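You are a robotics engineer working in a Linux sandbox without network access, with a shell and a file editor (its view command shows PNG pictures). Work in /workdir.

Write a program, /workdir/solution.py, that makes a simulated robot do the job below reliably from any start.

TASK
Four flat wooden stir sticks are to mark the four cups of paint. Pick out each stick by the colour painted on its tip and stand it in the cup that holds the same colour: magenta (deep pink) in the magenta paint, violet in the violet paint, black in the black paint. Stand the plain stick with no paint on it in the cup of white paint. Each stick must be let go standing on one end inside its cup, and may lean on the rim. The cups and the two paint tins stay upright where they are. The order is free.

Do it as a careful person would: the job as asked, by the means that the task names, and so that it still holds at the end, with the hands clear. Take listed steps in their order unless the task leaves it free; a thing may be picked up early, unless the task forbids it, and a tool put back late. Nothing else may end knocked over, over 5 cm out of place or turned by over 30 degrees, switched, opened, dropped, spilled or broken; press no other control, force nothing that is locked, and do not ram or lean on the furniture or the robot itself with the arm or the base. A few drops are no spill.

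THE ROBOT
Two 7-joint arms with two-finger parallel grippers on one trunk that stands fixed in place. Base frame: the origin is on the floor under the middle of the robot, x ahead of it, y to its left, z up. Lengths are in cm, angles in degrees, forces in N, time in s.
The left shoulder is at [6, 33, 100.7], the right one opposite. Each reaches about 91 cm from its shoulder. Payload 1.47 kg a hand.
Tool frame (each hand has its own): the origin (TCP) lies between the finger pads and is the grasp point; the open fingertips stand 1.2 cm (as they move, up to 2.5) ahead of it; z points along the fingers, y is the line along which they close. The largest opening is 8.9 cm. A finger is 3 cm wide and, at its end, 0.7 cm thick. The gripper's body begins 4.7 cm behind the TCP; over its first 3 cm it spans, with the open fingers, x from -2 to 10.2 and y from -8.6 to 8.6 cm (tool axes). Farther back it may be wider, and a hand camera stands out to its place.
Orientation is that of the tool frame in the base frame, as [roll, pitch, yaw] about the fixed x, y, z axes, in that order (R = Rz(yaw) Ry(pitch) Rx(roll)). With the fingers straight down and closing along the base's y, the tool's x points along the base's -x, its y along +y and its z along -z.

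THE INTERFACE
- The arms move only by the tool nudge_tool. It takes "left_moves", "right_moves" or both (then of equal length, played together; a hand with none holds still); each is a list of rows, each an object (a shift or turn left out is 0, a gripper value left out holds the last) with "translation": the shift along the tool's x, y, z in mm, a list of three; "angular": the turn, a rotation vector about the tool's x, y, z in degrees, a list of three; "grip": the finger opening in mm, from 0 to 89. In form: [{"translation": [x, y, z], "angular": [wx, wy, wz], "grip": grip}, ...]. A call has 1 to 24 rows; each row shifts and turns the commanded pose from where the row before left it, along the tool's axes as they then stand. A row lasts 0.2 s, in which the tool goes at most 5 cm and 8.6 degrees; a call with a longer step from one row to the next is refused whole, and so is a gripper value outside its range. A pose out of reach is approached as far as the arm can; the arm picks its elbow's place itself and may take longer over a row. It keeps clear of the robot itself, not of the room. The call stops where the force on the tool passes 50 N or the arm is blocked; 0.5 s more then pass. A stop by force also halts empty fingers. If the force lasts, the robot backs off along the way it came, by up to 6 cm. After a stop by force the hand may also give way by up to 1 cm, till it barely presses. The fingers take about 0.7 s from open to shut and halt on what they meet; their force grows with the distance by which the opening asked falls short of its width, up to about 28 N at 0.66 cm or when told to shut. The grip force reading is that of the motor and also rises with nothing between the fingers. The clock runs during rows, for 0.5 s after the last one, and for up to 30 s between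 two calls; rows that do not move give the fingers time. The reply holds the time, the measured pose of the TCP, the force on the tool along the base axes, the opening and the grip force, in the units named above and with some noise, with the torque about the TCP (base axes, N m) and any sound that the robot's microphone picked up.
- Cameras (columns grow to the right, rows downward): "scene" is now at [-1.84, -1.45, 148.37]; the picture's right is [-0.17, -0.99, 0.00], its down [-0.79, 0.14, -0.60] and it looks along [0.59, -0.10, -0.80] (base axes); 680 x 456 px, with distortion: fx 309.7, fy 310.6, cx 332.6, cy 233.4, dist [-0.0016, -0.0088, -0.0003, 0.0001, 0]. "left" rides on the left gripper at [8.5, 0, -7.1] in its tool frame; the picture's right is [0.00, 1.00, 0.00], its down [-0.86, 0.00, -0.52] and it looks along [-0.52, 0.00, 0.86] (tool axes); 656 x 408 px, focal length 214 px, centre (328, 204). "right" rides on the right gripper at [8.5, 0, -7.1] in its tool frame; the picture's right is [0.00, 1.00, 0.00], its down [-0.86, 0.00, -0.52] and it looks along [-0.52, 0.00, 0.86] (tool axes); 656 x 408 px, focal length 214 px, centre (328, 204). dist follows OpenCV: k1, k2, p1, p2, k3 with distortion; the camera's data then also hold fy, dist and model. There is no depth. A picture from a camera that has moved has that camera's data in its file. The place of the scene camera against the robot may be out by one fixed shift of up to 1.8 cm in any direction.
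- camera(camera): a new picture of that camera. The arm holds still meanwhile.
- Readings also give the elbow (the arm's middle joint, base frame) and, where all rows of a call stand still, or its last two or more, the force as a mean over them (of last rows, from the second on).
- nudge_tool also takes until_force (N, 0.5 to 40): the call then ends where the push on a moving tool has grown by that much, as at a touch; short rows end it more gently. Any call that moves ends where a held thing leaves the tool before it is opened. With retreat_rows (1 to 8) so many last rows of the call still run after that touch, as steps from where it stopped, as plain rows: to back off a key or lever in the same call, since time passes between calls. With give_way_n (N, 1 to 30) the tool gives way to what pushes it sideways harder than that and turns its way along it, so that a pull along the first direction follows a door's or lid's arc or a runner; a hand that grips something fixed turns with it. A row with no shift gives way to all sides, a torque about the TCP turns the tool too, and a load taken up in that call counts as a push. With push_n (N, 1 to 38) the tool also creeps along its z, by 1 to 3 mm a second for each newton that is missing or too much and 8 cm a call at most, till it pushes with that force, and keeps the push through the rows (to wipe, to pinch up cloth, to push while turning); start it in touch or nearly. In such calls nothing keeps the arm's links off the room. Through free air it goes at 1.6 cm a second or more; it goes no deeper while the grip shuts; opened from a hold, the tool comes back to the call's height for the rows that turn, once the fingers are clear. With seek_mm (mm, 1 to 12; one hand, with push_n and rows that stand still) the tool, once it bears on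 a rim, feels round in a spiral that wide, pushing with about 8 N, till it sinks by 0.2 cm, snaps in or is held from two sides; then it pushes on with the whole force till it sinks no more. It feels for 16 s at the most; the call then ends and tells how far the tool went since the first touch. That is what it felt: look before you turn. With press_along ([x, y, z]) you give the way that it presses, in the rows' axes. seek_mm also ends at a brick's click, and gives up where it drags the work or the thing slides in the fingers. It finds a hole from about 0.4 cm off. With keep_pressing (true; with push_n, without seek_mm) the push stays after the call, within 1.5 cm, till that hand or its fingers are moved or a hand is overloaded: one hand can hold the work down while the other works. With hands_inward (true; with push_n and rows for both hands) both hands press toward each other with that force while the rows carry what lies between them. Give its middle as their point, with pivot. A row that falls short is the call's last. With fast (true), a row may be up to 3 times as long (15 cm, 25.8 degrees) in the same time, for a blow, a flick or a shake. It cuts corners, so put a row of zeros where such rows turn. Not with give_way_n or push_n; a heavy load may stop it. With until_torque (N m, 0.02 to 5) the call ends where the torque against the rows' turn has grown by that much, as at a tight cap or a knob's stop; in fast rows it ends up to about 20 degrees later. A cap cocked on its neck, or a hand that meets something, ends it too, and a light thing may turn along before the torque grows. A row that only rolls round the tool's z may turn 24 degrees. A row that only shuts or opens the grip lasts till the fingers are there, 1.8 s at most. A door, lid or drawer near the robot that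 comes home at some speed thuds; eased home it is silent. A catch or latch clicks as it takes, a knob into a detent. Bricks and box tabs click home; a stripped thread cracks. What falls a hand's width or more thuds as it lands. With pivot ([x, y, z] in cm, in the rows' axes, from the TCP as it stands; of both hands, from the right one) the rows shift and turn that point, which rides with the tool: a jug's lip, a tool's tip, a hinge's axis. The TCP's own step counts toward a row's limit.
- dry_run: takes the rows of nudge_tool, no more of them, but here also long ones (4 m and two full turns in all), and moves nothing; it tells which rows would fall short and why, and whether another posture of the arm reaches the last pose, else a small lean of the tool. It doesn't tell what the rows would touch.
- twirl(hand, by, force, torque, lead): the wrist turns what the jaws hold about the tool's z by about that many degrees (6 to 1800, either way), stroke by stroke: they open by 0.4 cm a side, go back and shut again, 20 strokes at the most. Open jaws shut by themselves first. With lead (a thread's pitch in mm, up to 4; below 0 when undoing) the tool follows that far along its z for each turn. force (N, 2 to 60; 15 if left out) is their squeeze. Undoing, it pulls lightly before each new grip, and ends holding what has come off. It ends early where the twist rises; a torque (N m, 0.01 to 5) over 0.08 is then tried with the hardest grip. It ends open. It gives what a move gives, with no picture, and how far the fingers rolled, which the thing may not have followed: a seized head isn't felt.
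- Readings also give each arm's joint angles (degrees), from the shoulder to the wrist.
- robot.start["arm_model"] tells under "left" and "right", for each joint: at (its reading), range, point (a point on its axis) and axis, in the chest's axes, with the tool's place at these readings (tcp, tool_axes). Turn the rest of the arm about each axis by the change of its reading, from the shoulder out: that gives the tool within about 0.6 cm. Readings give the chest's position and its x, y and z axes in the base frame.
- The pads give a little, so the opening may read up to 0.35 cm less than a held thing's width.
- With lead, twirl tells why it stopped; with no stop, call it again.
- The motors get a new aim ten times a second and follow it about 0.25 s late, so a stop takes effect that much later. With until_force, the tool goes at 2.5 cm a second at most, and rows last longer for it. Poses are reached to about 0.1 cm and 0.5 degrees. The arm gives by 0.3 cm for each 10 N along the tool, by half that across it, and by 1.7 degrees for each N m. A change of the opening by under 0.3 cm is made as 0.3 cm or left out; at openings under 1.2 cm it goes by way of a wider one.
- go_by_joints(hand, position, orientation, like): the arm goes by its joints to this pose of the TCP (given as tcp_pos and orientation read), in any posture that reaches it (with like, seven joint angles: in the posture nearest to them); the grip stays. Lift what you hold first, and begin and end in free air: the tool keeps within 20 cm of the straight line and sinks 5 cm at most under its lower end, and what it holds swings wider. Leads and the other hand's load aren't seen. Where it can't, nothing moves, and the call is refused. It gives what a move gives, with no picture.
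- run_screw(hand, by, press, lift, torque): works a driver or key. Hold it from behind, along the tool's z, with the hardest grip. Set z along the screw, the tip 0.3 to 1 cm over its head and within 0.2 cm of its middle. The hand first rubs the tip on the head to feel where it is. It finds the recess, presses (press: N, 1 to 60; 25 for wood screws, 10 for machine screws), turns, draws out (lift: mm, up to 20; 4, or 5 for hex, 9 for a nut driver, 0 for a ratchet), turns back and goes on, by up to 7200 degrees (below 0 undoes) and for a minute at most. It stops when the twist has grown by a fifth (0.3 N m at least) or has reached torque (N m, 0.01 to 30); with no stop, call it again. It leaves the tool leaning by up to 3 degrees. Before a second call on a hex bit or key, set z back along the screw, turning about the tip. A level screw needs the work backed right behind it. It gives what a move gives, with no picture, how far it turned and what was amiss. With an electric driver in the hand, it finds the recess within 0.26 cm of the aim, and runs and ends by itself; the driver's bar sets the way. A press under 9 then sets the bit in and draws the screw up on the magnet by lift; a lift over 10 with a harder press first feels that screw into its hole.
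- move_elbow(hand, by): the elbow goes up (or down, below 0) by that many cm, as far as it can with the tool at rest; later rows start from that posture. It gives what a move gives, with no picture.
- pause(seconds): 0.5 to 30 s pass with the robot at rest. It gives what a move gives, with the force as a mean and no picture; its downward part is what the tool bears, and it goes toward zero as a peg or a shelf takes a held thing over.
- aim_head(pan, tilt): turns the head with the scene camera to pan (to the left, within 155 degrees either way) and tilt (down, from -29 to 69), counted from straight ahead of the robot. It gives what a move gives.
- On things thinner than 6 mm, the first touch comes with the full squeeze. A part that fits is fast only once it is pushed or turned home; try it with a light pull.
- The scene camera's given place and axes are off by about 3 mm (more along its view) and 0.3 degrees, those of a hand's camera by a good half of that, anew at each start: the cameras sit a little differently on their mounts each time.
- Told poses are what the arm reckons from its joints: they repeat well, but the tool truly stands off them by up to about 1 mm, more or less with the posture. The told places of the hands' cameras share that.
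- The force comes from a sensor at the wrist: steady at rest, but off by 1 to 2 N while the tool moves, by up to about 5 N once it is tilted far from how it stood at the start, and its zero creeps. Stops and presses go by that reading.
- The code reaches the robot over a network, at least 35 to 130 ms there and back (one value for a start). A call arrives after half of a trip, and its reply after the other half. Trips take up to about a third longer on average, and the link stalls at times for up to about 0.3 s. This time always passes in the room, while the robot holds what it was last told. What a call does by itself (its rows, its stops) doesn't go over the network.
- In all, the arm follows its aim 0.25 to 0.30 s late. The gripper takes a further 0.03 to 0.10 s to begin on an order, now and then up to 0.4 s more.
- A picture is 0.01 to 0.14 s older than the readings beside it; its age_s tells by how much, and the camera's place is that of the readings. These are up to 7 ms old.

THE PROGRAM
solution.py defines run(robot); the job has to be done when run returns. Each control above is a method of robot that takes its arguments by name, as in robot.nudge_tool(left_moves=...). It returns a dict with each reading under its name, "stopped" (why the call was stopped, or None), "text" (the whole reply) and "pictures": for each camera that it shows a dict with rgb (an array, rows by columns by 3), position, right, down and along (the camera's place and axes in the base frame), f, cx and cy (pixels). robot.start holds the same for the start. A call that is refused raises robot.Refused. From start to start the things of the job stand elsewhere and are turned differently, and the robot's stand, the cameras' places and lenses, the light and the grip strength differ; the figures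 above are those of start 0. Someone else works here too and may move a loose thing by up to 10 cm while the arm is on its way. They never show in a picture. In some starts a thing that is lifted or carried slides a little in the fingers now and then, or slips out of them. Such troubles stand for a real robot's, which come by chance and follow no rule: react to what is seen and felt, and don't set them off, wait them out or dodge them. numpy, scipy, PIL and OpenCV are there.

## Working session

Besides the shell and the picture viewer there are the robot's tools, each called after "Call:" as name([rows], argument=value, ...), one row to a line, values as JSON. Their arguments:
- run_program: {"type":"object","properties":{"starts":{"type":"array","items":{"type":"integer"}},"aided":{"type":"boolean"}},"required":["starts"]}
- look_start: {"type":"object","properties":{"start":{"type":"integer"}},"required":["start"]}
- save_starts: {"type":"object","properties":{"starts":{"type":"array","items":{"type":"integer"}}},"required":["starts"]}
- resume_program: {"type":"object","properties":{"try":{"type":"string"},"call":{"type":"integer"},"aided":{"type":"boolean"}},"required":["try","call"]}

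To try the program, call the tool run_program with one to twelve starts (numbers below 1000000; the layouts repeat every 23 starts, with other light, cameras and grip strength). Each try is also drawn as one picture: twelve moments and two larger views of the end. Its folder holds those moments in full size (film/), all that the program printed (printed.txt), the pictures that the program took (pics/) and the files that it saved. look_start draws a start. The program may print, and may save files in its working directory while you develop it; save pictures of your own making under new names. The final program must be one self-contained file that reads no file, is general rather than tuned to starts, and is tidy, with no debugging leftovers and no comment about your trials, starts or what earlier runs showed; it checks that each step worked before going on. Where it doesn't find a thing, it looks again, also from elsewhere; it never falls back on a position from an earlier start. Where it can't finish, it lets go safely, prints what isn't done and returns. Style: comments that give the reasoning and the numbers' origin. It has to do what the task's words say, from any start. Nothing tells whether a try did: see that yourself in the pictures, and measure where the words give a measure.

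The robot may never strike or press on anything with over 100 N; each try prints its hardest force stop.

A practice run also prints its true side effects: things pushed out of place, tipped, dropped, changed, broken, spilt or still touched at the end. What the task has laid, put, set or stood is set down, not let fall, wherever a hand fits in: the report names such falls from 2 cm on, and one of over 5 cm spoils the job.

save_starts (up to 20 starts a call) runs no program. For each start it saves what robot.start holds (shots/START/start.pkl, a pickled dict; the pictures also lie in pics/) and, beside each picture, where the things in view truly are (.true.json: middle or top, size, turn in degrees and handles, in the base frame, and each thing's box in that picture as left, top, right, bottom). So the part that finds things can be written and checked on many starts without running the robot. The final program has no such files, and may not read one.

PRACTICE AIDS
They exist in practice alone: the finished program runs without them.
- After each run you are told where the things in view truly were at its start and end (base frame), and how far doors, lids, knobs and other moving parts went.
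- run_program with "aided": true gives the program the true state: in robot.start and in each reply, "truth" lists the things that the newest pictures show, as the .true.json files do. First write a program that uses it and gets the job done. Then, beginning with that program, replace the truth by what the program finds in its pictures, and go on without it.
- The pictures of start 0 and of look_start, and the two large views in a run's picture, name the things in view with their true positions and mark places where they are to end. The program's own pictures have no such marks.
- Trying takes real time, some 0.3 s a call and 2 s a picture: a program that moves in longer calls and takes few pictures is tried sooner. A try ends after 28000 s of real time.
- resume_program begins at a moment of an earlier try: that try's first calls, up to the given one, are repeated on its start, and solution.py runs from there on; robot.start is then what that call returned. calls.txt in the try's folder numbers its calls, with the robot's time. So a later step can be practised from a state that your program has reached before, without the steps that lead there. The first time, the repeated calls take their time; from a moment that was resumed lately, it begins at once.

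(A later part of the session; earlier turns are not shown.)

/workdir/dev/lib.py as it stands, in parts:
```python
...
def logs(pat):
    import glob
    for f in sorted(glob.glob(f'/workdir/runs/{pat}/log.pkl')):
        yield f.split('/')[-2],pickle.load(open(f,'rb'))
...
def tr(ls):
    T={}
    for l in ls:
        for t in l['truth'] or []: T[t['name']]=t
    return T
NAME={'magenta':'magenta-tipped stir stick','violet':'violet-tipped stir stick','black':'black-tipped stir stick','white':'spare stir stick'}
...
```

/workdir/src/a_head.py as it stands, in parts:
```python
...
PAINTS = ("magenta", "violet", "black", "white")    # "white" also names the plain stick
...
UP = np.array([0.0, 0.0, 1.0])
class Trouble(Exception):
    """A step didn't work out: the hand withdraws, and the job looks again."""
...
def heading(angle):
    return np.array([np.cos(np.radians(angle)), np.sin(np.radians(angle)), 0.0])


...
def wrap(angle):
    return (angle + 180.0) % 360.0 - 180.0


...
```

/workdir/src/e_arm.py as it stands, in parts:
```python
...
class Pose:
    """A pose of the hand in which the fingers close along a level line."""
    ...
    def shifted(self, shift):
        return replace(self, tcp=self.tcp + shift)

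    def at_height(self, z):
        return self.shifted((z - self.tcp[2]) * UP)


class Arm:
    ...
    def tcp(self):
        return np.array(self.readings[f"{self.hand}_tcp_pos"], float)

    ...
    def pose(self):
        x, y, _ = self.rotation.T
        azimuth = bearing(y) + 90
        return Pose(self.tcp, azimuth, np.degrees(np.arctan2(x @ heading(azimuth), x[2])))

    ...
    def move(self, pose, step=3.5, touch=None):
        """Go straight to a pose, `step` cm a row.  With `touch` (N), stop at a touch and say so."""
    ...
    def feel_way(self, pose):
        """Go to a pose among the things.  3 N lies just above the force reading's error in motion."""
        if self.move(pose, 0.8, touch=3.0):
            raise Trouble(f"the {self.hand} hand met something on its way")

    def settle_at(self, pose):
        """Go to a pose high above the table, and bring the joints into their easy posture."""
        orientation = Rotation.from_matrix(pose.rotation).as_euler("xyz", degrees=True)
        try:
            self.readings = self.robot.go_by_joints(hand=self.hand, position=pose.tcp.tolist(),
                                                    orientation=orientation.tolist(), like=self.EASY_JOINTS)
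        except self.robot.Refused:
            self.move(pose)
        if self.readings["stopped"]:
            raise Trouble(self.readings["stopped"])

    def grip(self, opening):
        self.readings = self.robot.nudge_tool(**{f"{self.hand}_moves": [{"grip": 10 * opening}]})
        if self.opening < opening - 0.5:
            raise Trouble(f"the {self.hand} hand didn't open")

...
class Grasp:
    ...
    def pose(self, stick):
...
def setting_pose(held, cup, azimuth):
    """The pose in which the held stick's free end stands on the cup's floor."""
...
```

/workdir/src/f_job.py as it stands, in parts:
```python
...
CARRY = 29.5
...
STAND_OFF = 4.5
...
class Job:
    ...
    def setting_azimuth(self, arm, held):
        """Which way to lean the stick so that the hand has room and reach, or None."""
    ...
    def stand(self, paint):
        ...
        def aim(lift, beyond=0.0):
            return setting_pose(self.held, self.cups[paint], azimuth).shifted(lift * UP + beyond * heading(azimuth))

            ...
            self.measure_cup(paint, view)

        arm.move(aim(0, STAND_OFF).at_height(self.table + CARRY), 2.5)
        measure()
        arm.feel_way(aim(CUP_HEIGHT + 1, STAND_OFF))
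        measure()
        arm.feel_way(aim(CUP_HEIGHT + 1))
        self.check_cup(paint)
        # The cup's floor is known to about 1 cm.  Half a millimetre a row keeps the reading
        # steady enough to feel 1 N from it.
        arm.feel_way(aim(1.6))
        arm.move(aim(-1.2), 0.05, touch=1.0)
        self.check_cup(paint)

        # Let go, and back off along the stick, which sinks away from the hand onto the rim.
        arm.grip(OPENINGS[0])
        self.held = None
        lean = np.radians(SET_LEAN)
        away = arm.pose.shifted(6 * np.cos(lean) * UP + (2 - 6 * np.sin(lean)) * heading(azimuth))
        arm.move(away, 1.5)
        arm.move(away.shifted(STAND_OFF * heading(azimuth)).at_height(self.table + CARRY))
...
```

View /workdir/runs/014_start53/film.png

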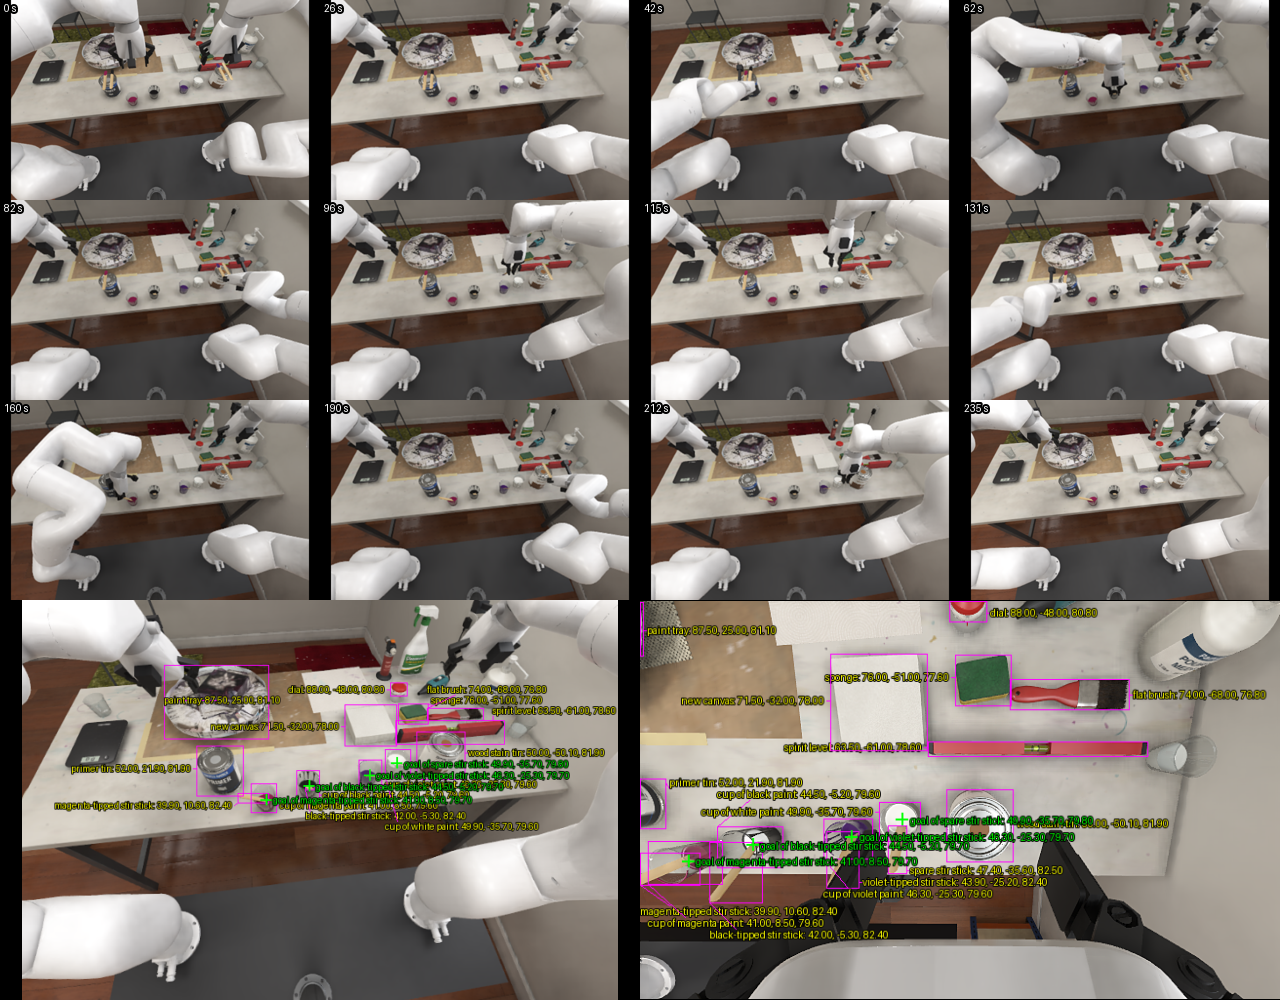

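```bash
cd /workdir && cat > dev/t_foot.py <<'EOF'
import sys; sys.path.insert(0,'/workdir/dev')
from lib import *
import re
for run,L in logs(sys.argv[1]):
    lines=open(f'/workdir/runs/{run}/printed.txt').read().split('\n'); o=[]
    for k,line in enumerate(lines):
        if 'touch 1.0' in line and lines[k+1].startswith('  cup'):
            i,paint=int(lines[k+1].split()[1]),lines[k+1].split()[2]
            T=tr([L[i]]); t=T.get(NAME[paint]); c=T.get(f'cup of {paint} paint')
            err=float(re.search(r'err \[([^]]*)\]',line)[1].split()[2]); F=re.search(r'F=(\[[^]]*\])',line)[1]
            if t:
                off=np.linalg.norm(np.array(t['centre'][:2])-c['centre'][:2])
                o.append('%s e%.1f foot z%.1f r%.1f t%d'%(paint[0],err,t['centre'][2]-7.5*np.sin(np.radians(t['tilt']))-76,7.5*np.cos(np.radians(t['tilt']))-off,t['tilt']))
    print(run[4:],' | '.join(o))
EOF
python dev/t_foot.py '014*'
```

```text
start46 v e0.7 foot z0.5 r1.7 t56 | b e0.9 foot z0.4 r1.5 t58 | w e0.9 foot z0.5 r1.6 t57 | m e0.9 foot z0.4 r1.6 t58
start47 b e1.4 foot z0.5 r1.5 t59 | v e1.3 foot z0.4 r1.7 t57 | m e1.1 foot z0.4 r1.7 t57 | w e1.2 foot z0.4 r1.6 t57
start48 b e0.9 foot z0.4 r1.6 t58 | v e0.6 foot z0.4 r1.6 t57 | w e0.8 foot z0.4 r1.6 t58 | m e1.0 foot z0.5 r1.7 t57
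start49 b e1.1 foot z0.5 r1.3 t57 | v e0.9 foot z0.5 r1.6 t56 | m e1.1 foot z0.5 r1.7 t57 | w e2.3 foot z1.6 r1.5 t58
start50 v e1.1 foot z0.5 r1.5 t57 | b e1.4 foot z0.4 r1.7 t58 | w e1.2 foot z0.4 r1.7 t58 | m e1.7 foot z0.4 r1.6 t58
start51 v e1.2 foot z0.4 r1.4 t58 | b e1.4 foot z0.4 r1.3 t60 | w e1.2 foot z0.4 r1.6 t57 | m e1.0 foot z0.5 r1.7 t57
start52 b e0.8 foot z0.4 r1.7 t57 | v e0.8 foot z0.5 r1.6 t57 | w e0.7 foot z0.4 r1.6 t57 | m e0.9 foot z0.4 r1.7 t57
start53 b e1.8 foot z0.4 r1.5 t58 | v e1.1 foot z0.4 r1.6 t57 | m e1.7 foot z0.5 r1.6 t57 | w e1.1 foot z0.5 r1.9 t55
start54 v e0.8 foot z0.4 r2.0 t58 | b e0.9 foot z0.5 r0.9 t60 | m e0.7 foot z0.4 r1.2 t60 | w e0.8 foot z0.4 r1.7 t57
start55 v e1.2 foot z0.4 r1.5 t57 | b e1.6 foot z0.4 r1.6 t58 | m e1.5 foot z0.4 r1.7 t58 | w e1.5 foot z0.4 r1.5 t58
start56 b e1.2 foot z0.5 r1.6 t59 | v e0.8 foot z0.4 r1.7 t58 | w e0.8 foot z0.4 r1.8 t58 | m e1.0 foot z0.4 r1.7 t58
start57 v e1.0 foot z0.5 r1.7 t57 | b e0.7 foot z0.4 r1.4 t58 | w e1.0 foot z0.4 r1.7 t57 | m e0.7 foot z0.5 r1.7 t57
```

```bash
cd /workdir && python - <<'EOF'
import sys; sys.path.insert(0,'/workdir/dev')
from lib import *
for run,L in logs('014*'):
    idx=[i for i,l in enumerate(L) if l['tag']=='check_cup']; o=[]
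    for a,b in zip(idx[::2],idx[1::2]):
        h=L[a]['cam']; f=lambda i,k: np.array(L[i]['read'][f'{h}_{k}'])
        o.append('%s'%((f(b,'contact_force')-f(a,'contact_force')).round(1)))
    print(run[4:],*o)
EOF
tail -32 runs/014_start49/calls.txt | cut -c1-260
```

```text
start46 [0.  0.1 0.6] [ 0.  -0.1  0.4] [-0.1  0.   0.5] [-0.3  0.3  0.3]
start47 [ 0.2 -0.4  0.3] [0.  0.1 0. ] [0.2 0.  0.4] [ 0.1 -0.1  0. ]
start48 [-0.2  0.   0.3] [-0.4 -0.2  0.2] [0.2 0.1 0.3] [-0.2  0.3  0.5]
start49 [-0.1 -0.2  0.7] [0.  0.5 0.4] [ 0.1 -0.1  0.2] [0.  0.1 0.4]
start50 [-0.2  0.3  0. ] [-0.6  0.5  0.4] [0.2 0.1 0.2] [ 0.1 -0.2  0.3]
start51 [0.  0.1 0.5] [-0.2  0.2  0.5] [ 0.  -0.1  0.1] [ 0.4 -0.2  0.3]
start52 [-0.4 -0.2  0.8] [-0.3  0.1 -0.6] [0.2 0.2 0.3] [-0.3  0.2  0.4]
start53 [-0.2  0.1  0.3] [0.  0.4 0.5] [0.  0.  0.4] [0.2 0.  0.1]
start54 [-0.4  0.2  0.4] [ 0.  -0.3  0.2] [ 0.  -0.3  0. ] [0.2 0.5 0.5]
start55 [-0.3 -0.1  0.2] [-0.5  0.1  0.4] [ 0.2 -0.4  0.8] [-0.1 -0.1  0.3]
start56 [0.  0.3 0.3] [0.  0.2 0. ] [-0.1  0.1  0.5] [0.2 0.2 0.5]
start57 [-0.4 -0.2  0.3] [ 0.3 -0.1  0. ] [ 0.1 -0.5  0.4] [-0.1  0.3  0.3]
118 191.9 s nudge_tool
119 193.2 s nudge_tool
120 194.4 s nudge_tool
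121 196.3 s nudge_tool
122 196.6 s dry_run
123 199.1 s nudge_tool
124 199.2 s camera
125 203.0 s nudge_tool
126 203.1 s camera
127 205.7 s nudge_tool
128 205.8 s camera
129 209.2 s nudge_tool
130 212.2 s nudge_tool
131 212.3 s camera
132 213.4 s nudge_tool
133 214.9 s nudge_tool
134 216.3 s nudge_tool
135 216.4 s camera
136 217.9 s nudge_tool
137 218.0 s camera
138 219.0 s nudge_tool
139 220.9 s nudge_tool
140 221.8 s go_by_joints
141 223.1 s nudge_tool
142 225.8 s nudge_tool
143 225.9 s camera
144 228.0 s nudge_tool
145 228.1 s camera
146 230.8 s nudge_tool
147 230.9 s camera
148 233.3 s nudge_tool
149 233.4 s camera
```

```bash
cd /workdir && python - <<'EOF'
def sub(f,a,b):
    s=open(f).read(); assert s.count(a)==1,(f,a,s.count(a)); open(f,'w').write(s.replace(a,b))
A,D,E,F='src/a_head.py','src/d_stick.py','src/e_arm.py','src/f_job.py'
sub(E,'''    def settle_at(self, pose):''','''    def set_down(self, pose):
        """Creep down toward a pose until the held stick bears on something.

        Half a millimetre a row keeps the reading steady enough to feel 1 N.  That is still
        close to its noise, so a touch counts only when it comes twice at the same height.
        """
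        heights = [np.inf]
        while self.move(pose, 0.05, touch=1.0):
            if abs(self.tcp[2] - heights[-1]) < 0.2 or len(heights) > 5:
                return
            heights.append(self.tcp[2])
            self.move(self.pose.shifted(0.4 * UP))

    def settle_at(self, pose):''')
sub(F,'''        # The cup's floor is known to about 1 cm.  Half a millimetre a row keeps the reading
        # steady enough to feel 1 N from it.
        arm.feel_way(aim(1.6))
        arm.move(aim(-1.2), 0.05, touch=1.0)
''','''        arm.feel_way(aim(1.6))                      # the floor's height is known to about 1 cm
        arm.set_down(aim(-1.2))
''')
EOF
cat > dev/drop.py <<'EOF'


# ---- experiment: let go of each stick once, somewhere on the way
_pick=Job.pick
_dropped=set()
def _pick2(self,paint):
    _pick(self,paint)
    if paint in _dropped or paint not in DROP: return
    _dropped.add(paint)
    arm=self.arm
    rng=np.random.default_rng(int(abs(self.cups[paint].foot[1])*1000))
    f=rng.uniform(0,1)
    if rng.uniform()<P_LIFT:
        arm.move(self.source.shifted((3+14*f)*UP)); where='lift %.0f'%(3+14*f)
    else:
        az=self.setting_azimuth(arm,self.held); a=arm.pose
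        b=setting_pose(self.held,self.cups[paint],az).shifted(STAND_OFF*heading(az)).at_height(self.table+CARRY)
        arm.move(Pose(a.tcp+f*(b.tcp-a.tcp),a.azimuth+f*wrap(b.azimuth-a.azimuth),a.pitch+f*(b.pitch-a.pitch))); where='carry %.2f'%f
    arm.grip(3.3)
    print('DROP',paint,where)
    raise Trouble('dropped on purpose')
Job.pick=_pick2
DROP=PAINTS; P_LIFT=0.6
EOF
dev/mk.sh dev/drop.py
```

```text
1103 solution.py
```

Call:
run_program(starts=[69,70,71,72,73,74], aided=true)

```text
start 69: the program ran to its end; ended at 447 s after 262 calls; force stops 0; side effects: stick was dropped, not set down; picture: runs/015_start69/film.png
truly, at the start (base frame, cm): magenta-tipped stir stick middle [55.0, 31.5, 87.9], turned 0.0 degrees; cup of magenta paint middle [53.3, 17.3, 79.6], turned 77.0 degrees; violet-tipped stir stick middle [53.0, -40.5, 87.9], turned 0.0 degrees; cup of violet paint middle [53.0, -11.7, 79.6], turned -134.0 degrees; black-tipped stir stick middle [55.3, 27.5, 87.9], turned 0.0 degrees; cup of black paint middle [53.0, 3.7, 79.6], turned 136.0 degrees; spare stir stick middle [53.3, -44.5, 87.9], turned 0.0 degrees; cup of white paint middle [53.2, -29.1, 79.6], turned 58.0 degrees; wood stain tin middle [53.3, -42.0, 81.9], turned -90.0 degrees; paint scale tare button middle [69.7, 72.0, 77.9], slid to -0.0 (shut 0.0, open 0.2)
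truly, at the end (base frame, cm): magenta-tipped stir stick middle [58.7, 23.7, 76.1], turned 15.0 degrees; cup of magenta paint middle [53.3, 17.3, 79.6], turned 77.0 degrees; violet-tipped stir stick middle [50.6, -11.7, 82.4], turned 0.0 degrees; cup of violet paint middle [53.0, -11.7, 79.6], turned -134.0 degrees; black-tipped stir stick middle [50.7, 3.6, 82.4], turned -1.0 degrees; cup of black paint middle [53.1, 3.7, 79.6], turned 136.0 degrees; spare stir stick middle [50.7, -29.0, 82.4], turned 0.0 degrees; cup of white paint middle [53.2, -29.1, 79.6], turned 58.0 degrees; primer tin middle [55.3, 30.0, 81.9], turned -90.0 degrees; wood stain tin middle [53.3, -42.0, 81.9], turned -90.0 degrees; spirit level middle [73.5, -61.0, 78.6], turned -90.0 degrees; new canvas middle [81.5, -32.0, 78.0], turned -87.0 degrees
truly, parts that move: paint scale tare button slides from 0 (shut) to 2 (open) mm: -0 at the start, -0 to -0 on the way, -0 at the end

start 70: the program ran to its end; ended at 863 s after 423 calls; force stops 0; side effects: none; picture: runs/015_start70/film.png
truly, at the start (base frame, cm): magenta-tipped stir stick middle [56.7, 35.0, 87.9], turned 0.0 degrees; cup of magenta paint middle [46.5, 16.9, 79.6], turned -41.0 degrees; violet-tipped stir stick middle [54.7, -37.0, 87.9], turned 0.0 degrees; cup of violet paint middle [45.8, -13.2, 79.6], turned 55.0 degrees; black-tipped stir stick middle [57.0, 31.0, 87.9], turned 0.0 degrees; cup of black paint middle [48.8, 2.0, 79.6], turned 167.0 degrees; spare stir stick middle [55.0, -41.0, 87.9], turned 0.0 degrees; cup of white paint middle [53.9, -25.6, 79.6], turned -148.0 degrees; wood stain tin middle [55.0, -38.5, 81.9], turned -90.0 degrees; primer tin middle [57.0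, 33.5, 81.9], turned -90.0 degrees
truly, at the end (base frame, cm): magenta-tipped stir stick middle [46.6, 42.1, 76.9], turned 73.0 degrees; cup of magenta paint middle [46.5, 16.9, 79.6], turned -41.0 degrees; violet-tipped stir stick middle [43.4, -13.2, 82.4], turned -2.0 degrees; cup of violet paint middle [45.9, -13.2, 79.6], turned 55.0 degrees; black-tipped stir stick middle [46.4, 2.0, 82.4], turned 0.0 degrees; cup of black paint middle [48.8, 2.0, 79.6], turned 167.0 degrees; spare stir stick middle [51.4, -25.4, 82.4], turned -1.0 degrees; cup of white paint middle [53.9, -25.6, 79.6], turned -148.0 degrees; primer tin middle [57.0, 33.5, 81.9], turned -90.0 degrees; wood stain tin middle [55.0, -38.6, 81.9], turned -89.0 degrees; spirit level middle [68.5, -51.0, 78.6], turned -90.0 degrees; sponge middle [81.0, -41.0, 77.6]; flat brush middle [79.0, -58.0, 76.8], turned -90.0 degrees; medium pump middle [85.1, -76.0, 93.9], slid to -0.0 (shut 0.0, open 1.3)
truly, parts that move: paint tray turns from 0 (shut) to 360 (open) degrees: 0 at the start, 0 to 0 on the way, 0 at the end; medium pump slides from 0 (shut) to 13 (open) mm: -0 at the start, -0 to -0 on the way, -0 at the end; dial turns from 0 (shut) to 355 (open) degrees: 0 at the start, 0 to 0 on the way, 0 at the end

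start 71: the program ran to its end; ended at 1293 s after 598 calls; force stops 0; side effects: stick was dropped, not set down; picture: runs/015_start71/film.png
truly, at the start (base frame, cm): magenta-tipped stir stick middle [51.6, 41.5, 87.9], turned 0.0 degrees; cup of magenta paint middle [49.4, 27.6, 79.6], turned 109.0 degrees; violet-tipped stir stick middle [49.6, -30.5, 87.9], turned 0.0 degrees; cup of violet paint middle [49.6, -7.3, 79.6], turned 29.0 degrees; black-tipped stir stick middle [51.9, 37.5, 87.9], turned 0.0 degrees; cup of black paint middle [46.4, 6.4, 79.6], turned -12.0 degrees; spare stir stick middle [49.9, -34.5, 87.9], turned 0.0 degrees; cup of white paint middle [44.5, -18.6, 79.6], turned -36.0 degrees; wood stain tin middle [49.9, -32.0, 81.9], turned -90.0 degrees; primer tin middle [51.9, 40.0, 81.9], turned -90.0 degrees; new canvas middle [76.5, -22.0, 78.0], turned -87.0 degrees
truly, at the end (base frame, cm): magenta-tipped stir stick middle [44.0, 6.2, 82.4], turned 0.0 degrees; cup of magenta paint middle [49.4, 27.6, 79.6], turned 110.0 degrees; violet-tipped stir stick middle [47.2, -7.3, 82.4], turned -3.0 degrees; cup of violet paint middle [49.6, -7.3, 79.6], turned 29.0 degrees; black-tipped stir stick middle [53.6, 31.7, 76.9], turned -21.0 degrees; cup of black paint middle [46.4, 6.4, 79.6], turned -12.0 degrees; spare stir stick middle [48.6, -19.1, 76.1], turned 60.0 degrees; cup of white paint middle [44.5, -18.6, 79.6], turned -36.0 degrees; wood stain tin middle [49.9, -32.0, 81.9], turned -90.0 degrees; primer tin middle [51.9, 40.0, 81.9], turned -90.0 degrees; spirit level middle [68.5, -51.0, 78.6], turned -90.0 degrees
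truly, parts that move: medium pump slides from 0 (shut) to 13 (open) mm: -0 at the start, -0 to -0 on the way, -0 at the end; paint tray turns from 0 (shut) to 360 (open) degrees: 0 at the start, 0 to 0 on the way, 0 at the end; dial turns from 0 (shut) to 355 (open) degrees: 0 at the start, 0 to 0 on the way, 0 at the end; gas knob of the torch turns from 0 (shut) to 90 (open) degrees: 0 at the start, 0 to 0 on the way, 0 at the end; igniter of the torch slides from 0 (shut) to 4 (open) mm: -0 at the start, -0 to -0 on the way, -0 at the end

start 72: the program ran to its end; ended at 585 s after 312 calls; force stops 0; side effects: stick on the floor; stick on the floor; stick was dropped, not set down; stick was dropped, not set down; picture: runs/015_start72/film.png
truly, at the start (base frame, cm): magenta-tipped stir stick middle [66.3, 36.5, 87.9], turned 0.0 degrees; cup of magenta paint middle [57.4, 12.0, 79.6], turned 173.0 degrees; violet-tipped stir stick middle [64.3, -35.5, 87.9], turned 0.0 degrees; cup of violet paint middle [53.2, -8.6, 79.6], turned -52.0 degrees; black-tipped stir stick middle [66.6, 32.5, 87.9], turned 0.0 degrees; cup of black paint middle [55.4, 2.9, 79.6], turned -90.0 degrees; spare stir stick middle [64.6, -39.5, 87.9], turned 0.0 degrees; cup of white paint middle [59.7, -25.9, 79.6], turned 78.0 degrees; primer tin middle [66.6, 35.0, 81.9], turned -90.0 degrees
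truly, at the end (base frame, cm): magenta-tipped stir stick middle [61.7, 37.1, 0.1], turned 33.0 degrees; cup of magenta paint middle [57.4, 12.0, 79.6], turned 173.0 degrees; violet-tipped stir stick middle [42.4, -19.2, 0.1], turned -153.0 degrees; cup of violet paint middle [53.2, -8.6, 79.6], turned -52.0 degrees; black-tipped stir stick middle [53.0, 2.8, 82.4], turned 0.0 degrees; cup of black paint middle [55.4, 2.9, 79.6], turned -90.0 degrees; spare stir stick middle [57.3, -25.9, 82.4], turned -1.0 degrees; cup of white paint middle [59.7, -25.9, 79.6], turned 78.0 degrees; wood stain tin middle [64.6, -37.0, 81.9], turned -90.0 degrees; primer tin middle [66.6, 35.0, 81.9], turned -90.0 degrees; spirit level middle [73.5, -56.0, 78.6], turned -90.0 degrees; sponge middle [86.0, -46.0, 77.6]
truly, parts that move: paint tray turns from 0 (shut) to 360 (open) degrees: 0 at the start, 0 to 0 on the way, 0 at the end; dial turns from 0 (shut) to 355 (open) degrees: 0 at the start, 0 to 0 on the way, 0 at the end

start 73: the program ran to its end; ended at 586 s after 314 calls; force stops 0; side effects: stick on the floor; stick on the floor; stick was dropped, not set down; stick was dropped, not set down; stick was dropped, not set down; picture: runs/015_start73/film.png
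truly, at the start (base frame, cm): magenta-tipped stir stick middle [56.7, 24.7, 87.9], turned 0.0 degrees; cup of magenta paint middle [46.0, 7.0, 79.6], turned 112.0 degrees; violet-tipped stir stick middle [54.7, -47.3, 87.9], turned 0.0 degrees; cup of violet paint middle [45.2, -17.3, 79.6], turned -15.0 degrees; black-tipped stir stick middle [57.0, 20.7, 87.9], turned 0.0 degrees; cup of black paint middle [50.0, -6.1, 79.6], turned -171.0 degrees; spare stir stick middle [55.0, -51.3, 87.9], turned 0.0 degrees; cup of white paint middle [48.2, -30.4, 79.6], turned 23.0 degrees; wood stain tin middle [55.0, -48.8, 81.9], turned -90.0 degrees; primer tin middle [57.0, 23.2, 81.9], turned -90.0 degrees; spirit level middle [68.5, -56.0, 78.6], turned -90.0 degrees
truly, at the end (base frame, cm): magenta-tipped stir stick middle [21.3, 23.9, 0.1], turned 19.0 degrees; cup of magenta paint middle [46.0, 7.0, 79.6], turned 112.0 degrees; violet-tipped stir stick middle [35.8, -23.7, 0.1], turned -74.0 degrees; cup of violet paint middle [45.2, -17.3, 79.6], turned -15.0 degrees; black-tipped stir stick middle [47.5, -5.9, 82.4], turned -1.0 degrees; cup of black paint middle [50.0, -6.1, 79.6], turned -171.0 degrees; spare stir stick middle [45.7, -30.5, 82.5], turned 2.0 degrees; cup of white paint middle [48.2, -30.4, 79.6], turned 23.0 degrees; wood stain tin middle [55.0, -48.8, 81.9], turned -90.0 degrees; primer tin middle [57.0, 23.2, 81.9], turned -90.0 degrees; spirit level middle [68.5, -56.0, 78.6], turned -90.0 degrees
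truly, parts that move: paint tray turns from 0 (shut) to 360 (open) degrees: 0 at the start, 0 to 0 on the way, 0 at the end; paint scale tare button slides from 0 (shut) to 2 (open) mm: -0 at the start, -0 to -0 on the way, -0 at the end; dial turns from 0 (shut) to 355 (open) degrees: 0 at the start, 0 to 0 on the way, 0 at the end

start 74: the program ran to its end; ended at 556 s after 298 calls; force stops 0; side effects: stick was dropped, not set down; stick was dropped, not set down; stick was dropped, not set down; picture: runs/015_start74/film.png
truly, at the start (base frame, cm): magenta-tipped stir stick middle [51.7, 17.7, 87.9], turned 0.0 degrees; cup of magenta paint middle [47.0, 1.2, 79.6], turned -90.0 degrees; violet-tipped stir stick middle [49.7, -54.3, 87.9], turned 0.0 degrees; cup of violet paint middle [43.4, -23.9, 79.6], turned -95.0 degrees; black-tipped stir stick middle [52.0, 13.7, 87.9], turned 0.0 degrees; cup of black paint middle [41.4, -8.3, 79.6], turned 6.0 degrees; spare stir stick middle [50.0, -58.3, 87.9], turned 0.0 degrees; cup of white paint middle [44.2, -39.6, 79.6], turned -25.0 degrees; primer tin middle [52.0, 16.2, 81.9], turned -90.0 degrees; wood stain tin middle [50.0, -55.8, 81.9], turned -90.0 degrees
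truly, at the end (base frame, cm): magenta-tipped stir stick middle [44.5, 1.2, 82.4], turned 0.0 degrees; cup of magenta paint middle [47.0, 1.2, 79.6], turned -90.0 degrees; violet-tipped stir stick middle [41.0, -24.0, 82.4], turned 0.0 degrees; cup of violet paint middle [43.4, -23.9, 79.6], turned -95.0 degrees; black-tipped stir stick middle [46.7, 8.9, 76.1], turned 6.0 degrees; cup of black paint middle [41.4, -8.3, 79.6], turned 6.0 degrees; spare stir stick middle [41.8, -39.5, 82.4], turned -1.0 degrees; cup of white paint middle [44.2, -39.6, 79.6], turned -25.0 degrees; primer tin middle [52.0, 16.2, 81.9], turned -90.0 degrees; wood stain tin middle [50.0, -55.8, 81.9], turned -90.0 degrees; spirit level middle [63.5, -61.0, 78.6], turned -90.0 degrees; sponge middle [76.0, -51.0, 77.6]; new canvas middle [71.5, -32.0, 78.0], turned -87.0 degrees; paint tray middle [87.5, 25.0, 81.1], turned to 0.0 degrees (shut 0.0, open 360.0); flat brush middle [74.0, -68.0, 76.8], turned -90.0 degrees; dial middle [88.0, -48.0, 80.8], turned to 0.0 degrees (shut 0.0, open 355.0)
truly, parts that move: paint tray turns from 0 (shut) to 360 (open) degrees: 0 at the start, 0 to 0 on the way, 0 at the end; dial turns from 0 (shut) to 355 (open) degrees: 0 at the start, 0 to 0 on the way, 0 at the end; paint scale tare button slides from 0 (shut) to 2 (open) mm: -0 at the start, -0 to -0 on the way, -0 at the end
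```

```bash
cd /workdir && cat > dev/brief.sh <<'EOF'
#!/bin/bash
# brief view of a run's log
for f in "$@"; do echo "=== $f"; grep -v '^$' runs/$f/printed.txt | grep -vE "^  cup|^  azimuth|touch 1.0|^   ! |^  held|^  stick" | awk '/^     /{ if ($0 ~ /tilt 5[0-9]$/ || ($0 ~ / 8[78]\.[0-9 ]*\] yaw -?[01]\./ )) next } {print}' | sed -E 's/ tins.*placed/ placed/; s/Grasp\(end=//; s/slant=//; s/inset=//; s/deep=//; s/opening=//' | cut -c1-150 | uniq; done
EOF
chmod +x dev/brief.sh; dev/brief.sh 015_start69 015_start70 | awk '!s[$0]++' | head -130
```

```text
=== 015_start69
SURVEY 3 table 76.8 placed set() decoys 0
GRASP violet right -1, 46, 1.8, True, 3.3)
DROP violet lift 6
Looking again: dropped on purpose.
SURVEY 9 table 76.8 placed set() decoys 0
GRASP black left -1, 46, 1.8, True, 3.3)
DROP black lift 6
SURVEY 15 table 76.8 placed set() decoys 0
GRASP white right -1, 46, 1.8, True, 3.3)
DROP white lift 13
SURVEY 21 table 76.8 placed set() decoys 0
     white sc 0.82 c [ 53.15 -44.46  87.93] yaw -2.3 rise -0.1  ERR [-0.05  0.14  0.03] true yaw -3.0 tilt 0
GRASP magenta left -1, 46, 1.8, True, 3.3)
DROP magenta carry 0.86
SURVEY 27 table 76.8 placed set() decoys 0
     white sc 0.82 c [ 53.2  -44.46  87.98] yaw -2.3 rise -0.2  ERR [0.   0.14 0.08] true yaw -3.0 tilt 0
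     magenta sc 0.54 c [58.67 22.8  78.12] yaw 20.2 rise -9.6  ERR [-0.03 -0.9   2.02] true yaw 15.0 tilt 180
STOOD 35 violet sc 0.77 c [ 50.76 -11.55  82.69] yaw -0.4 rise -51.1  ERR [0.16 0.15 0.29] true yaw 0.0 tilt 52
STOOD 43 black sc 0.77 c [50.67  3.63 82.57] yaw 0.1 rise -52.2  ERR [-0.03  0.03  0.17] true yaw -1.0 tilt 52
STOOD 51 white sc 0.74 c [ 50.9  -28.91  82.86] yaw 0.3 rise -50.5  ERR [0.2  0.09 0.46] true yaw 0.0 tilt 51
Looking again: no grasp on the magenta stick has room and reach.
SURVEY 55 table 76.8 placed {'black', 'violet', 'white'} decoys 0
     magenta sc 0.53 c [58.47 22.12 78.11] yaw 19.5 rise -5.7  ERR [-0.23 -1.58  2.01] true yaw 15.0 tilt 180
SURVEY 59 table 76.8 placed {'black', 'violet', 'white'} decoys 0
     magenta sc 0.64 c [58.94 23.28 77.61] yaw 20.0 rise -9.9  ERR [ 0.24 -0.42  1.51] true yaw 15.0 tilt 180
SURVEY 63 table 76.8 placed {'black', 'violet', 'white'} decoys 0
     magenta sc 0.56 c [58.6  23.5  76.67] yaw 14.9 rise 1.5  ERR [-0.1  -0.2   0.57] true yaw 15.0 tilt 180
SURVEY 67 table 76.8 placed {'black', 'violet', 'white'} decoys 0
     magenta sc 0.59 c [58.66 23.69 76.6 ] yaw 15.3 rise -1.2  ERR [-0.04 -0.01  0.5 ] true yaw 15.0 tilt 180
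SURVEY 71 table 76.8 placed {'black', 'violet', 'white'} decoys 0
     magenta sc 0.69 c [58.53 23.45 76.56] yaw 14.2 rise 2.9  ERR [-0.17 -0.25  0.46] true yaw 15.0 tilt 180
Not done: no stick was seen to stand in the magenta paint.
REAL 591 s
=== 015_start70
SURVEY 3 table 76.4 placed set() decoys 0
     white sc 0.80 c [ 54.7  -40.84  87.96] yaw 179.3 rise 2.6  ERR [-0.3   0.16  0.06] true yaw 0.0 tilt 0
DROP black lift 11
SURVEY 9 table 76.4 placed set() decoys 0
     white sc 0.69 c [ 54.66 -41.    87.83] yaw -179.5 rise 0.1  ERR [-0.34  0.   -0.07] true yaw 0.0 tilt 0
DROP violet carry 0.45
SURVEY 15 table 76.4 placed set() decoys 0
     white sc 0.86 c [ 54.72 -40.96  87.54] yaw -179.5 rise -0.1  ERR [-0.28  0.04 -0.36] true yaw 0.0 tilt 0
     violet sc 0.77 c [ 52.66 -27.37  83.21] yaw -8.0 rise -4.9  ERR [-0.24 -0.07  0.01] true yaw -7.0 tilt 180
DROP magenta carry 0.22
SURVEY 33 table 76.4 placed set() decoys 0
     white sc 0.87 c [ 54.78 -40.91  87.58] yaw -179.9 rise 0.2  ERR [-0.22  0.09 -0.32] true yaw 0.0 tilt 0
     violet sc 0.75 c [ 52.46 -27.26  83.34] yaw -7.1 rise -1.5  ERR [-0.44  0.04  0.14] true yaw -7.0 tilt 180
GRASP white right 1, 46, 1.8, True, 3.3)
DROP white carry 0.22
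SURVEY 51 table 76.4 placed set() decoys 0
     violet sc 0.76 c [ 52.47 -27.26  83.38] yaw -7.1 rise -1.7  ERR [-0.43  0.04  0.18] true yaw -7.0 tilt 180
     white sc 0.86 c [ 55.27 -38.7   87.55] yaw 172.0 rise 0.6  ERR [-0.33  0.1  -0.35] true yaw -8.0 tilt 0
STOOD 59 black sc 0.78 c [46.49  1.74 82.5 ] yaw 0.1 rise -51.7  ERR [ 0.09 -0.26  0.1 ] true yaw 0.0 tilt 52
STOOD 67 violet sc 0.76 c [ 42.87 -13.15  82.49] yaw -1.8 rise -51.3  ERR [-0.53  0.05  0.09] true yaw -2.0 tilt 128
STOOD 75 white sc 0.76 c [ 51.07 -25.55  82.98] yaw -2.0 rise -49.5  ERR [-0.33 -0.15  0.58] true yaw -1.0 tilt 51
SURVEY 87 table 76.4 placed {'violet', 'black', 'white'} decoys 0
     violet sc 0.69 c [ 43.23 -13.69  82.55] yaw -4.6 rise -52.2  ERR [-0.17 -0.49  0.15] true yaw -2.0 tilt 128
     magenta sc 0.53 c [48.26 35.18 82.7 ] yaw -1.1 rise 58.1  ERR [ 1.66 -6.92  5.8 ] true yaw 73.0 tilt 90
GRASP magenta left 1, 56, 1.8, True, 3.3)
Looking again: the magenta stick is not where it was.
SURVEY 104 table 76.4 placed {'violet', 'black', 'white'} decoys 0
     violet sc 0.70 c [ 43.26 -13.64  82.54] yaw -3.7 rise -51.5  ERR [-0.14 -0.44  0.14] true yaw -2.0 tilt 128
     magenta sc 0.52 c [48.25 35.23 82.75] yaw -0.9 rise 57.8  ERR [ 1.65 -6.87  5.85] true yaw 73.0 tilt 90
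SURVEY 109 table 76.4 placed {'white', 'black', 'violet'} decoys 0
     violet sc 0.64 c [ 43.25 -13.47  82.75] yaw -2.6 rise -51.6  ERR [-0.15 -0.27  0.35] true yaw -2.0 tilt 128
     magenta sc 0.51 c [ 78.94 -44.08  76.69] yaw -96.8 rise 4.2  ERR [ 32.34 -86.18  -0.21] true yaw 73.0 tilt 90
SURVEY 121 table 76.4 placed {'violet', 'black', 'white'} decoys 0
     violet sc 0.70 c [ 43.29 -13.62  82.57] yaw -3.0 rise -51.3  ERR [-0.11 -0.42  0.17] true yaw -2.0 tilt 128
     magenta sc 0.52 c [48.25 35.48 82.55] yaw -0.2 rise 58.4  ERR [ 1.65 -6.62  5.65] true yaw 73.0 tilt 90
GRASP magenta left 1, 50, 2.0, False, 3.3)
SURVEY 138 table 76.4 placed {'violet', 'black', 'white'} decoys 0
     violet sc 0.69 c [ 43.22 -13.69  82.54] yaw -4.5 rise -52.2  ERR [-0.18 -0.49  0.14] true yaw -2.0 tilt 128
REAL 1181 s
```

```bash
cd /workdir && for s in 71 74; do dev/brief.sh 015_start$s | grep -v "on purpose" | sed -E "s/ table.*//" | awk '/^SURVEY/{printf "%s; ", $2; next} {print}' | cut -c1-140 | head -75; done
```

```text
=== 015_start71
3; GRASP black left -1, 46, 1.8, True, 3.3)
DROP black carry 0.09
9;      black sc 0.70 c [52.85 30.01 76.1 ] yaw -40.8 rise 1.5  ERR [-0.15 -0.19  0.  ] true yaw -40.0 tilt 180
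GRASP violet right -1, 46, 1.8, True, 2.6)
DROP violet lift 3
15;      black sc 0.63 c [52.72 30.1  76.04] yaw -39.9 rise -0.1  ERR [-0.28 -0.1  -0.06] true yaw -40.0 tilt 180
GRASP white right -1, 46, 1.8, True, 3.3)
DROP white carry 0.45
21;      black sc 0.68 c [52.83 30.35 76.  ] yaw -41.8 rise 0.4  ERR [-0.17  0.15 -0.1 ] true yaw -40.0 tilt 180
     white sc 0.71 c [ 48.72 -18.97  76.  ] yaw -119.2 rise -0.5  ERR [ 0.12  0.13 -0.1 ] true yaw 60.0 tilt 180
GRASP magenta left -1, 46, 1.8, True, 3.3)
DROP magenta lift 10
27;      black sc 0.67 c [52.83 30.11 75.96] yaw -40.5 rise 0.9  ERR [-0.17 -0.09 -0.14] true yaw -40.0 tilt 180
     white sc 0.51 c [ 48.61 -18.94  75.87] yaw -119.0 rise 0.6  ERR [ 0.01  0.16 -0.23] true yaw 60.0 tilt 180
     magenta sc 0.88 c [51.36 40.59 87.29] yaw 11.7 rise -0.8  ERR [-0.24 -0.11 -0.61] true yaw 11.0 tilt 0
GRASP black left 1, 58, 2.0, False, 3.3)
   t=226.8 left move step 0.05 touch 3.0->True at [57.43 26.95 78.83] err [0.06 0.03 1.29] az 140 pitch 58 q=[  0  47  19  81 -26  86 166] e
Looking again: stopped in row 4 (left hand): the held thing left the tool; the commanded pose is now the measured one.
45;      white sc 0.53 c [ 48.54 -18.96  75.94] yaw -119.1 rise 0.3  ERR [-0.06  0.14 -0.16] true yaw 60.0 tilt 180
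     magenta sc 0.88 c [51.35 40.54 87.33] yaw 11.4 rise -0.3  ERR [-0.25 -0.16 -0.57] true yaw 11.0 tilt 0
GRASP violet right -1, 46, 1.8, True, 3.3)
STOOD 53 violet sc 0.78 c [47.02 -7.23 82.41] yaw -3.3 rise -51.8  ERR [-0.18  0.07  0.01] true yaw -3.0 tilt 52
GRASP magenta left -1, 46, 1.8, True, 3.3)
STOOD 61 magenta sc 0.76 c [46.68 27.72 82.4 ] yaw 1.2 rise -49.7  ERR [-0.32  0.12 -0.  ] true yaw 0.0 tilt 52
Looking again: no grasp on the white stick has room and reach.
73;      white sc 0.65 c [ 48.68 -18.94  76.07] yaw -119.7 rise -0.5  ERR [ 0.08  0.16 -0.03] true yaw 60.0 tilt 180
     black sc 0.51 c [48.5  27.95 83.5 ] yaw 4.9 rise -33.3  ERR [-5.1  -3.75  6.6 ] true yaw -21.0 tilt 90
GRASP black left -1, 46, 1.8, True, 3.3)
Looking again: the cup of black paint is not where it was.
92;      white sc 0.68 c [ 48.69 -18.96  75.96] yaw -119.2 rise -0.2  ERR [ 0.09  0.14 -0.14] true yaw 60.0 tilt 180
Looking again: the cup of black paint is not where it was.
111;      white sc 0.68 c [ 48.68 -18.95  76.01] yaw -119.2 rise -0.9  ERR [ 0.08  0.15 -0.09] true yaw 60.0 tilt 180
Looking again: the cup of black paint is not where it was.
128;      white sc 0.66 c [ 48.68 -18.92  76.  ] yaw -119.0 rise -0.8  ERR [ 0.08  0.18 -0.1 ] true yaw 60.0 tilt 180
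STOOD 134 black sc 0.77 c [43.75  6.14 82.39] yaw -0.3 rise -51.9  ERR [ -9.85 -25.56   5.49] true yaw -21.0 tilt 90
Looking again: no grasp on the white stick has room and reach.
150;      white sc 0.67 c [ 48.68 -18.96  76.04] yaw -119.6 rise -0.3  ERR [ 0.08  0.14 -0.06] true yaw 60.0 tilt 180
     black sc 0.76 c [44.    6.16 82.58] yaw 0.7 rise -52.2  ERR [ -9.6  -25.54   5.68] true yaw -21.0 tilt 90
Looking again: no grasp on the white stick has room and reach.
154;      white sc 0.55 c [ 48.66 -19.03  76.  ] yaw -119.7 rise -0.6  ERR [ 0.06  0.07 -0.1 ] true yaw 60.0 tilt 180
     black sc 0.75 c [43.85  6.29 82.39] yaw -0.4 rise -51.6  ERR [ -9.75 -25.41   5.49] true yaw -21.0 tilt 90
GRASP magenta right 1, 58, 3.0, False, 3.3)
Looking again: the magenta stick is not where it was.
171;      white sc 0.52 c [ 48.52 -19.1   76.13] yaw -119.5 rise -0.6  ERR [-0.08  0.    0.03] true yaw 60.0 tilt 180
     black sc 0.75 c [43.87  6.28 82.39] yaw -0.9 rise -51.3  ERR [ -9.73 -25.42   5.49] true yaw -21.0 tilt 90
Looking again: no grasp on the white stick has room and reach.
187;      white sc 0.53 c [ 48.56 -19.06  75.98] yaw -119.3 rise -0.9  ERR [-0.04  0.04 -0.12] true yaw 60.0 tilt 180
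     black sc 0.75 c [43.83  6.31 82.39] yaw -0.2 rise -51.4  ERR [ -9.77 -25.39   5.49] true yaw -21.0 tilt 90
Looking again: no grasp on the white stick has room and reach.
203;      white sc 0.52 c [ 48.52 -19.07  76.22] yaw -120.1 rise -0.4  ERR [-0.08  0.03  0.12] true yaw 60.0 tilt 180
     black sc 0.75 c [43.84  6.26 82.39] yaw -1.3 rise -51.5  ERR [ -9.76 -25.44   5.49] true yaw -21.0 tilt 90
GRASP magenta right 1, 58, 2.0, False, 3.3)
Looking again: the magenta stick is not where it was.
220;      white sc 0.52 c [ 48.61 -18.98  75.98] yaw -119.1 rise 0.7  ERR [ 0.01  0.12 -0.12] true yaw 60.0 tilt 180
     black sc 0.75 c [43.82  6.28 82.39] yaw -0.5 rise -51.8  ERR [ -9.78 -25.42   5.49] true yaw -21.0 tilt 90
Not done: no stick was seen to stand in the magenta or the white paint.
REAL 1901 s
=== 015_start74
3; GRASP violet right -1, 46, 1.8, True, 3.3)
DROP violet carry 0.25
9;      violet sc 0.71 c [ 44.6  -47.64  76.05] yaw 14.6 rise 1.3  ERR [ 0.1  -0.04 -0.05] true yaw 15.0 tilt 0
GRASP black left -1, 46, 1.8, True, 3.3)
DROP black carry 0.50
15;      violet sc 0.68 c [ 44.61 -47.74  76.17] yaw 15.7 rise 0.8  ERR [ 0.11 -0.14  0.07] true yaw 15.0 tilt 0
     black sc 0.77 c [46.88  8.83 75.9 ] yaw 6.5 rise -1.1  ERR [ 0.18 -0.07 -0.2 ] true yaw 6.0 tilt 0
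GRASP white right -1, 46, 1.8, True, 3.3)
DROP white carry 0.04
21;      violet sc 0.70 c [ 44.56 -47.61  76.25] yaw 14.9 rise 0.2  ERR [ 0.06 -0.01  0.15] true yaw 15.0 tilt 0
     black sc 0.75 c [46.94  8.93 75.91] yaw 4.8 rise 0.1  ERR [ 0.24  0.03 -0.19] true yaw 6.0 tilt 0
     white sc 0.70 c [ 50.08 -56.61  87.96] yaw 161.4 rise -2.7  ERR [-0.12 -0.21  0.06] true yaw -23.0 tilt 0
GRASP magenta left -1, 46, 1.8, True, 3.3)
DROP magenta carry 0.52
39;      violet sc 0.70 c [ 44.6  -47.58  76.24] yaw 15.1 rise 0.5  ERR [0.1  0.02 0.14] true yaw 15.0 tilt 0
     white sc 0.71 c [ 50.22 -56.28  88.17] yaw 156.9 rise -0.1  ERR [0.02 0.12 0.27] true yaw -23.0 tilt 0
     magenta sc 0.77 c [38.3   9.46 76.41] yaw -17.2 rise 1.4  ERR [ 0.1  -0.24  0.21] true yaw -16.0 tilt 178
GRASP violet right -1, 50, 2.0, False, 3.3)
   t=299.6 right move step 0.05 touch 3.0->True at [ 38.99 -49.03  78.89] err [0.09 0.05 0.77] az 14 pitch 50 q=[ 50 -40 -97 168  12 -11 -82
STOOD 47 violet sc 0.77 c [ 41.29 -24.19  82.58] yaw -0.1 rise -53.0  ERR [ 0.29 -0.19  0.18] true yaw 0.0 tilt 52
GRASP white right 1, 46, 1.8, True, 3.3)
STOOD 55 white sc 0.77 c [ 41.99 -39.68  82.59] yaw -1.0 rise -51.3  ERR [ 0.19 -0.18  0.19] true yaw -1.0 tilt 52
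GRASP magenta left -1, 50, 2.0, False, 3.3)
STOOD 63 magenta sc 0.79 c [44.79  1.29 82.6 ] yaw 1.2 rise -50.8  ERR [0.29 0.09 0.2 ] true yaw 0.0 tilt 128
67;      magenta sc 0.74 c [44.78  1.19 82.43] yaw 0.6 rise -50.9  ERR [ 0.28 -0.01  0.03] true yaw 0.0 tilt 128
     black sc 0.76 c [46.93  8.85 75.96] yaw 5.4 rise 0.3  ERR [ 0.23 -0.05 -0.14] true yaw 6.0 tilt 0
Looking again: no grasp on the black stick has room and reach.
71;      magenta sc 0.74 c [44.84  1.28 82.44] yaw 2.8 rise -51.9  ERR [0.34 0.08 0.04] true yaw 0.0 tilt 128
     black sc 0.75 c [46.91  8.8  75.93] yaw 5.6 rise 0.6  ERR [ 0.21 -0.1  -0.17] true yaw 6.0 tilt 0
Looking again: no grasp on the black stick has room and reach.
75;      magenta sc 0.74 c [44.73  1.22 82.37] yaw 1.5 rise -52.1  ERR [ 0.23  0.02 -0.03] true yaw 0.0 tilt 128
     black sc 0.76 c [46.9   8.83 75.83] yaw 6.7 rise -1.2  ERR [ 0.2  -0.07 -0.27] true yaw 6.0 tilt 0
Looking again: no grasp on the black stick has room and reach.
79;      magenta sc 0.73 c [44.8   1.13 82.37] yaw -0.4 rise -52.3  ERR [ 0.3  -0.07 -0.03] true yaw 0.0 tilt 128
     black sc 0.78 c [46.81  8.84 75.99] yaw 5.8 rise -1.4  ERR [ 0.11 -0.06 -0.11] true yaw 6.0 tilt 0
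Looking again: no grasp on the black stick has room and reach.
83;      magenta sc 0.75 c [44.71  1.21 82.44] yaw 2.7 rise -51.7  ERR [0.21 0.01 0.04] true yaw 0.0 tilt 128
     black sc 0.76 c [46.9   8.86 75.85] yaw 6.1 rise -0.8  ERR [ 0.2  -0.04 -0.25] true yaw 6.0 tilt 0
Looking again: no grasp on the black stick has room and reach.
87;      magenta sc 0.75 c [44.81  1.25 82.39] yaw 1.7 rise -51.6  ERR [ 0.31  0.05 -0.01] true yaw 0.0 tilt 128
     black sc 0.74 c [46.83  8.98 75.8 ] yaw 6.0 rise -0.2  ERR [ 0.13  0.08 -0.3 ] true yaw 6.0 tilt 0
Not done: no stick was seen to stand in the black paint.
REAL 759 s
```

```bash
cd /workdir && grep -h DROP runs/015_start7[23]/printed.txt; for s in 72 73; do dev/brief.sh 015_start$s | grep -E "GRASP|Looking|STOOD|Not done" | grep -v purpose| cut -c1-100 | tail -n +5; done
```

```text
DROP black lift 13
DROP violet carry 0.87
DROP magenta carry 0.63
DROP white lift 16
DROP violet carry 0.93
DROP black lift 17
DROP white lift 7
DROP magenta carry 0.29
GRASP black left -1, 46, 1.8, True, 3.3)
STOOD 71 black sc 0.79 c [53.42  2.78 82.99] yaw -0.6 rise -52.2  ERR [ 0.42 -0.02  0.59] true yaw 0
GRASP white right 1, 46, 1.8, True, 3.3)
STOOD 79 white sc 0.75 c [ 57.01 -25.96  82.39] yaw -0.8 rise -50.8  ERR [-0.29 -0.06 -0.01] true ya
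GRASP magenta left -1, 50, 2.0, False, 3.3)
Looking again: stopped in row 3 (left hand): the held thing left the tool; the commanded pose is now
Not done: no stick was seen to stand in the magenta or the violet paint.
GRASP black left -1, 46, 1.8, True, 3.3)
STOOD 83 black sc 0.79 c [47.53 -5.95 82.89] yaw -0.9 rise -52.2  ERR [ 0.03 -0.05  0.49] true yaw -
GRASP white right -1, 46, 1.8, True, 3.3)
STOOD 91 white sc 0.77 c [ 45.66 -30.72  82.79] yaw 0.2 rise -48.2  ERR [-0.04 -0.22  0.29] true yaw
Not done: no stick was seen to stand in the magenta or the violet paint.
```

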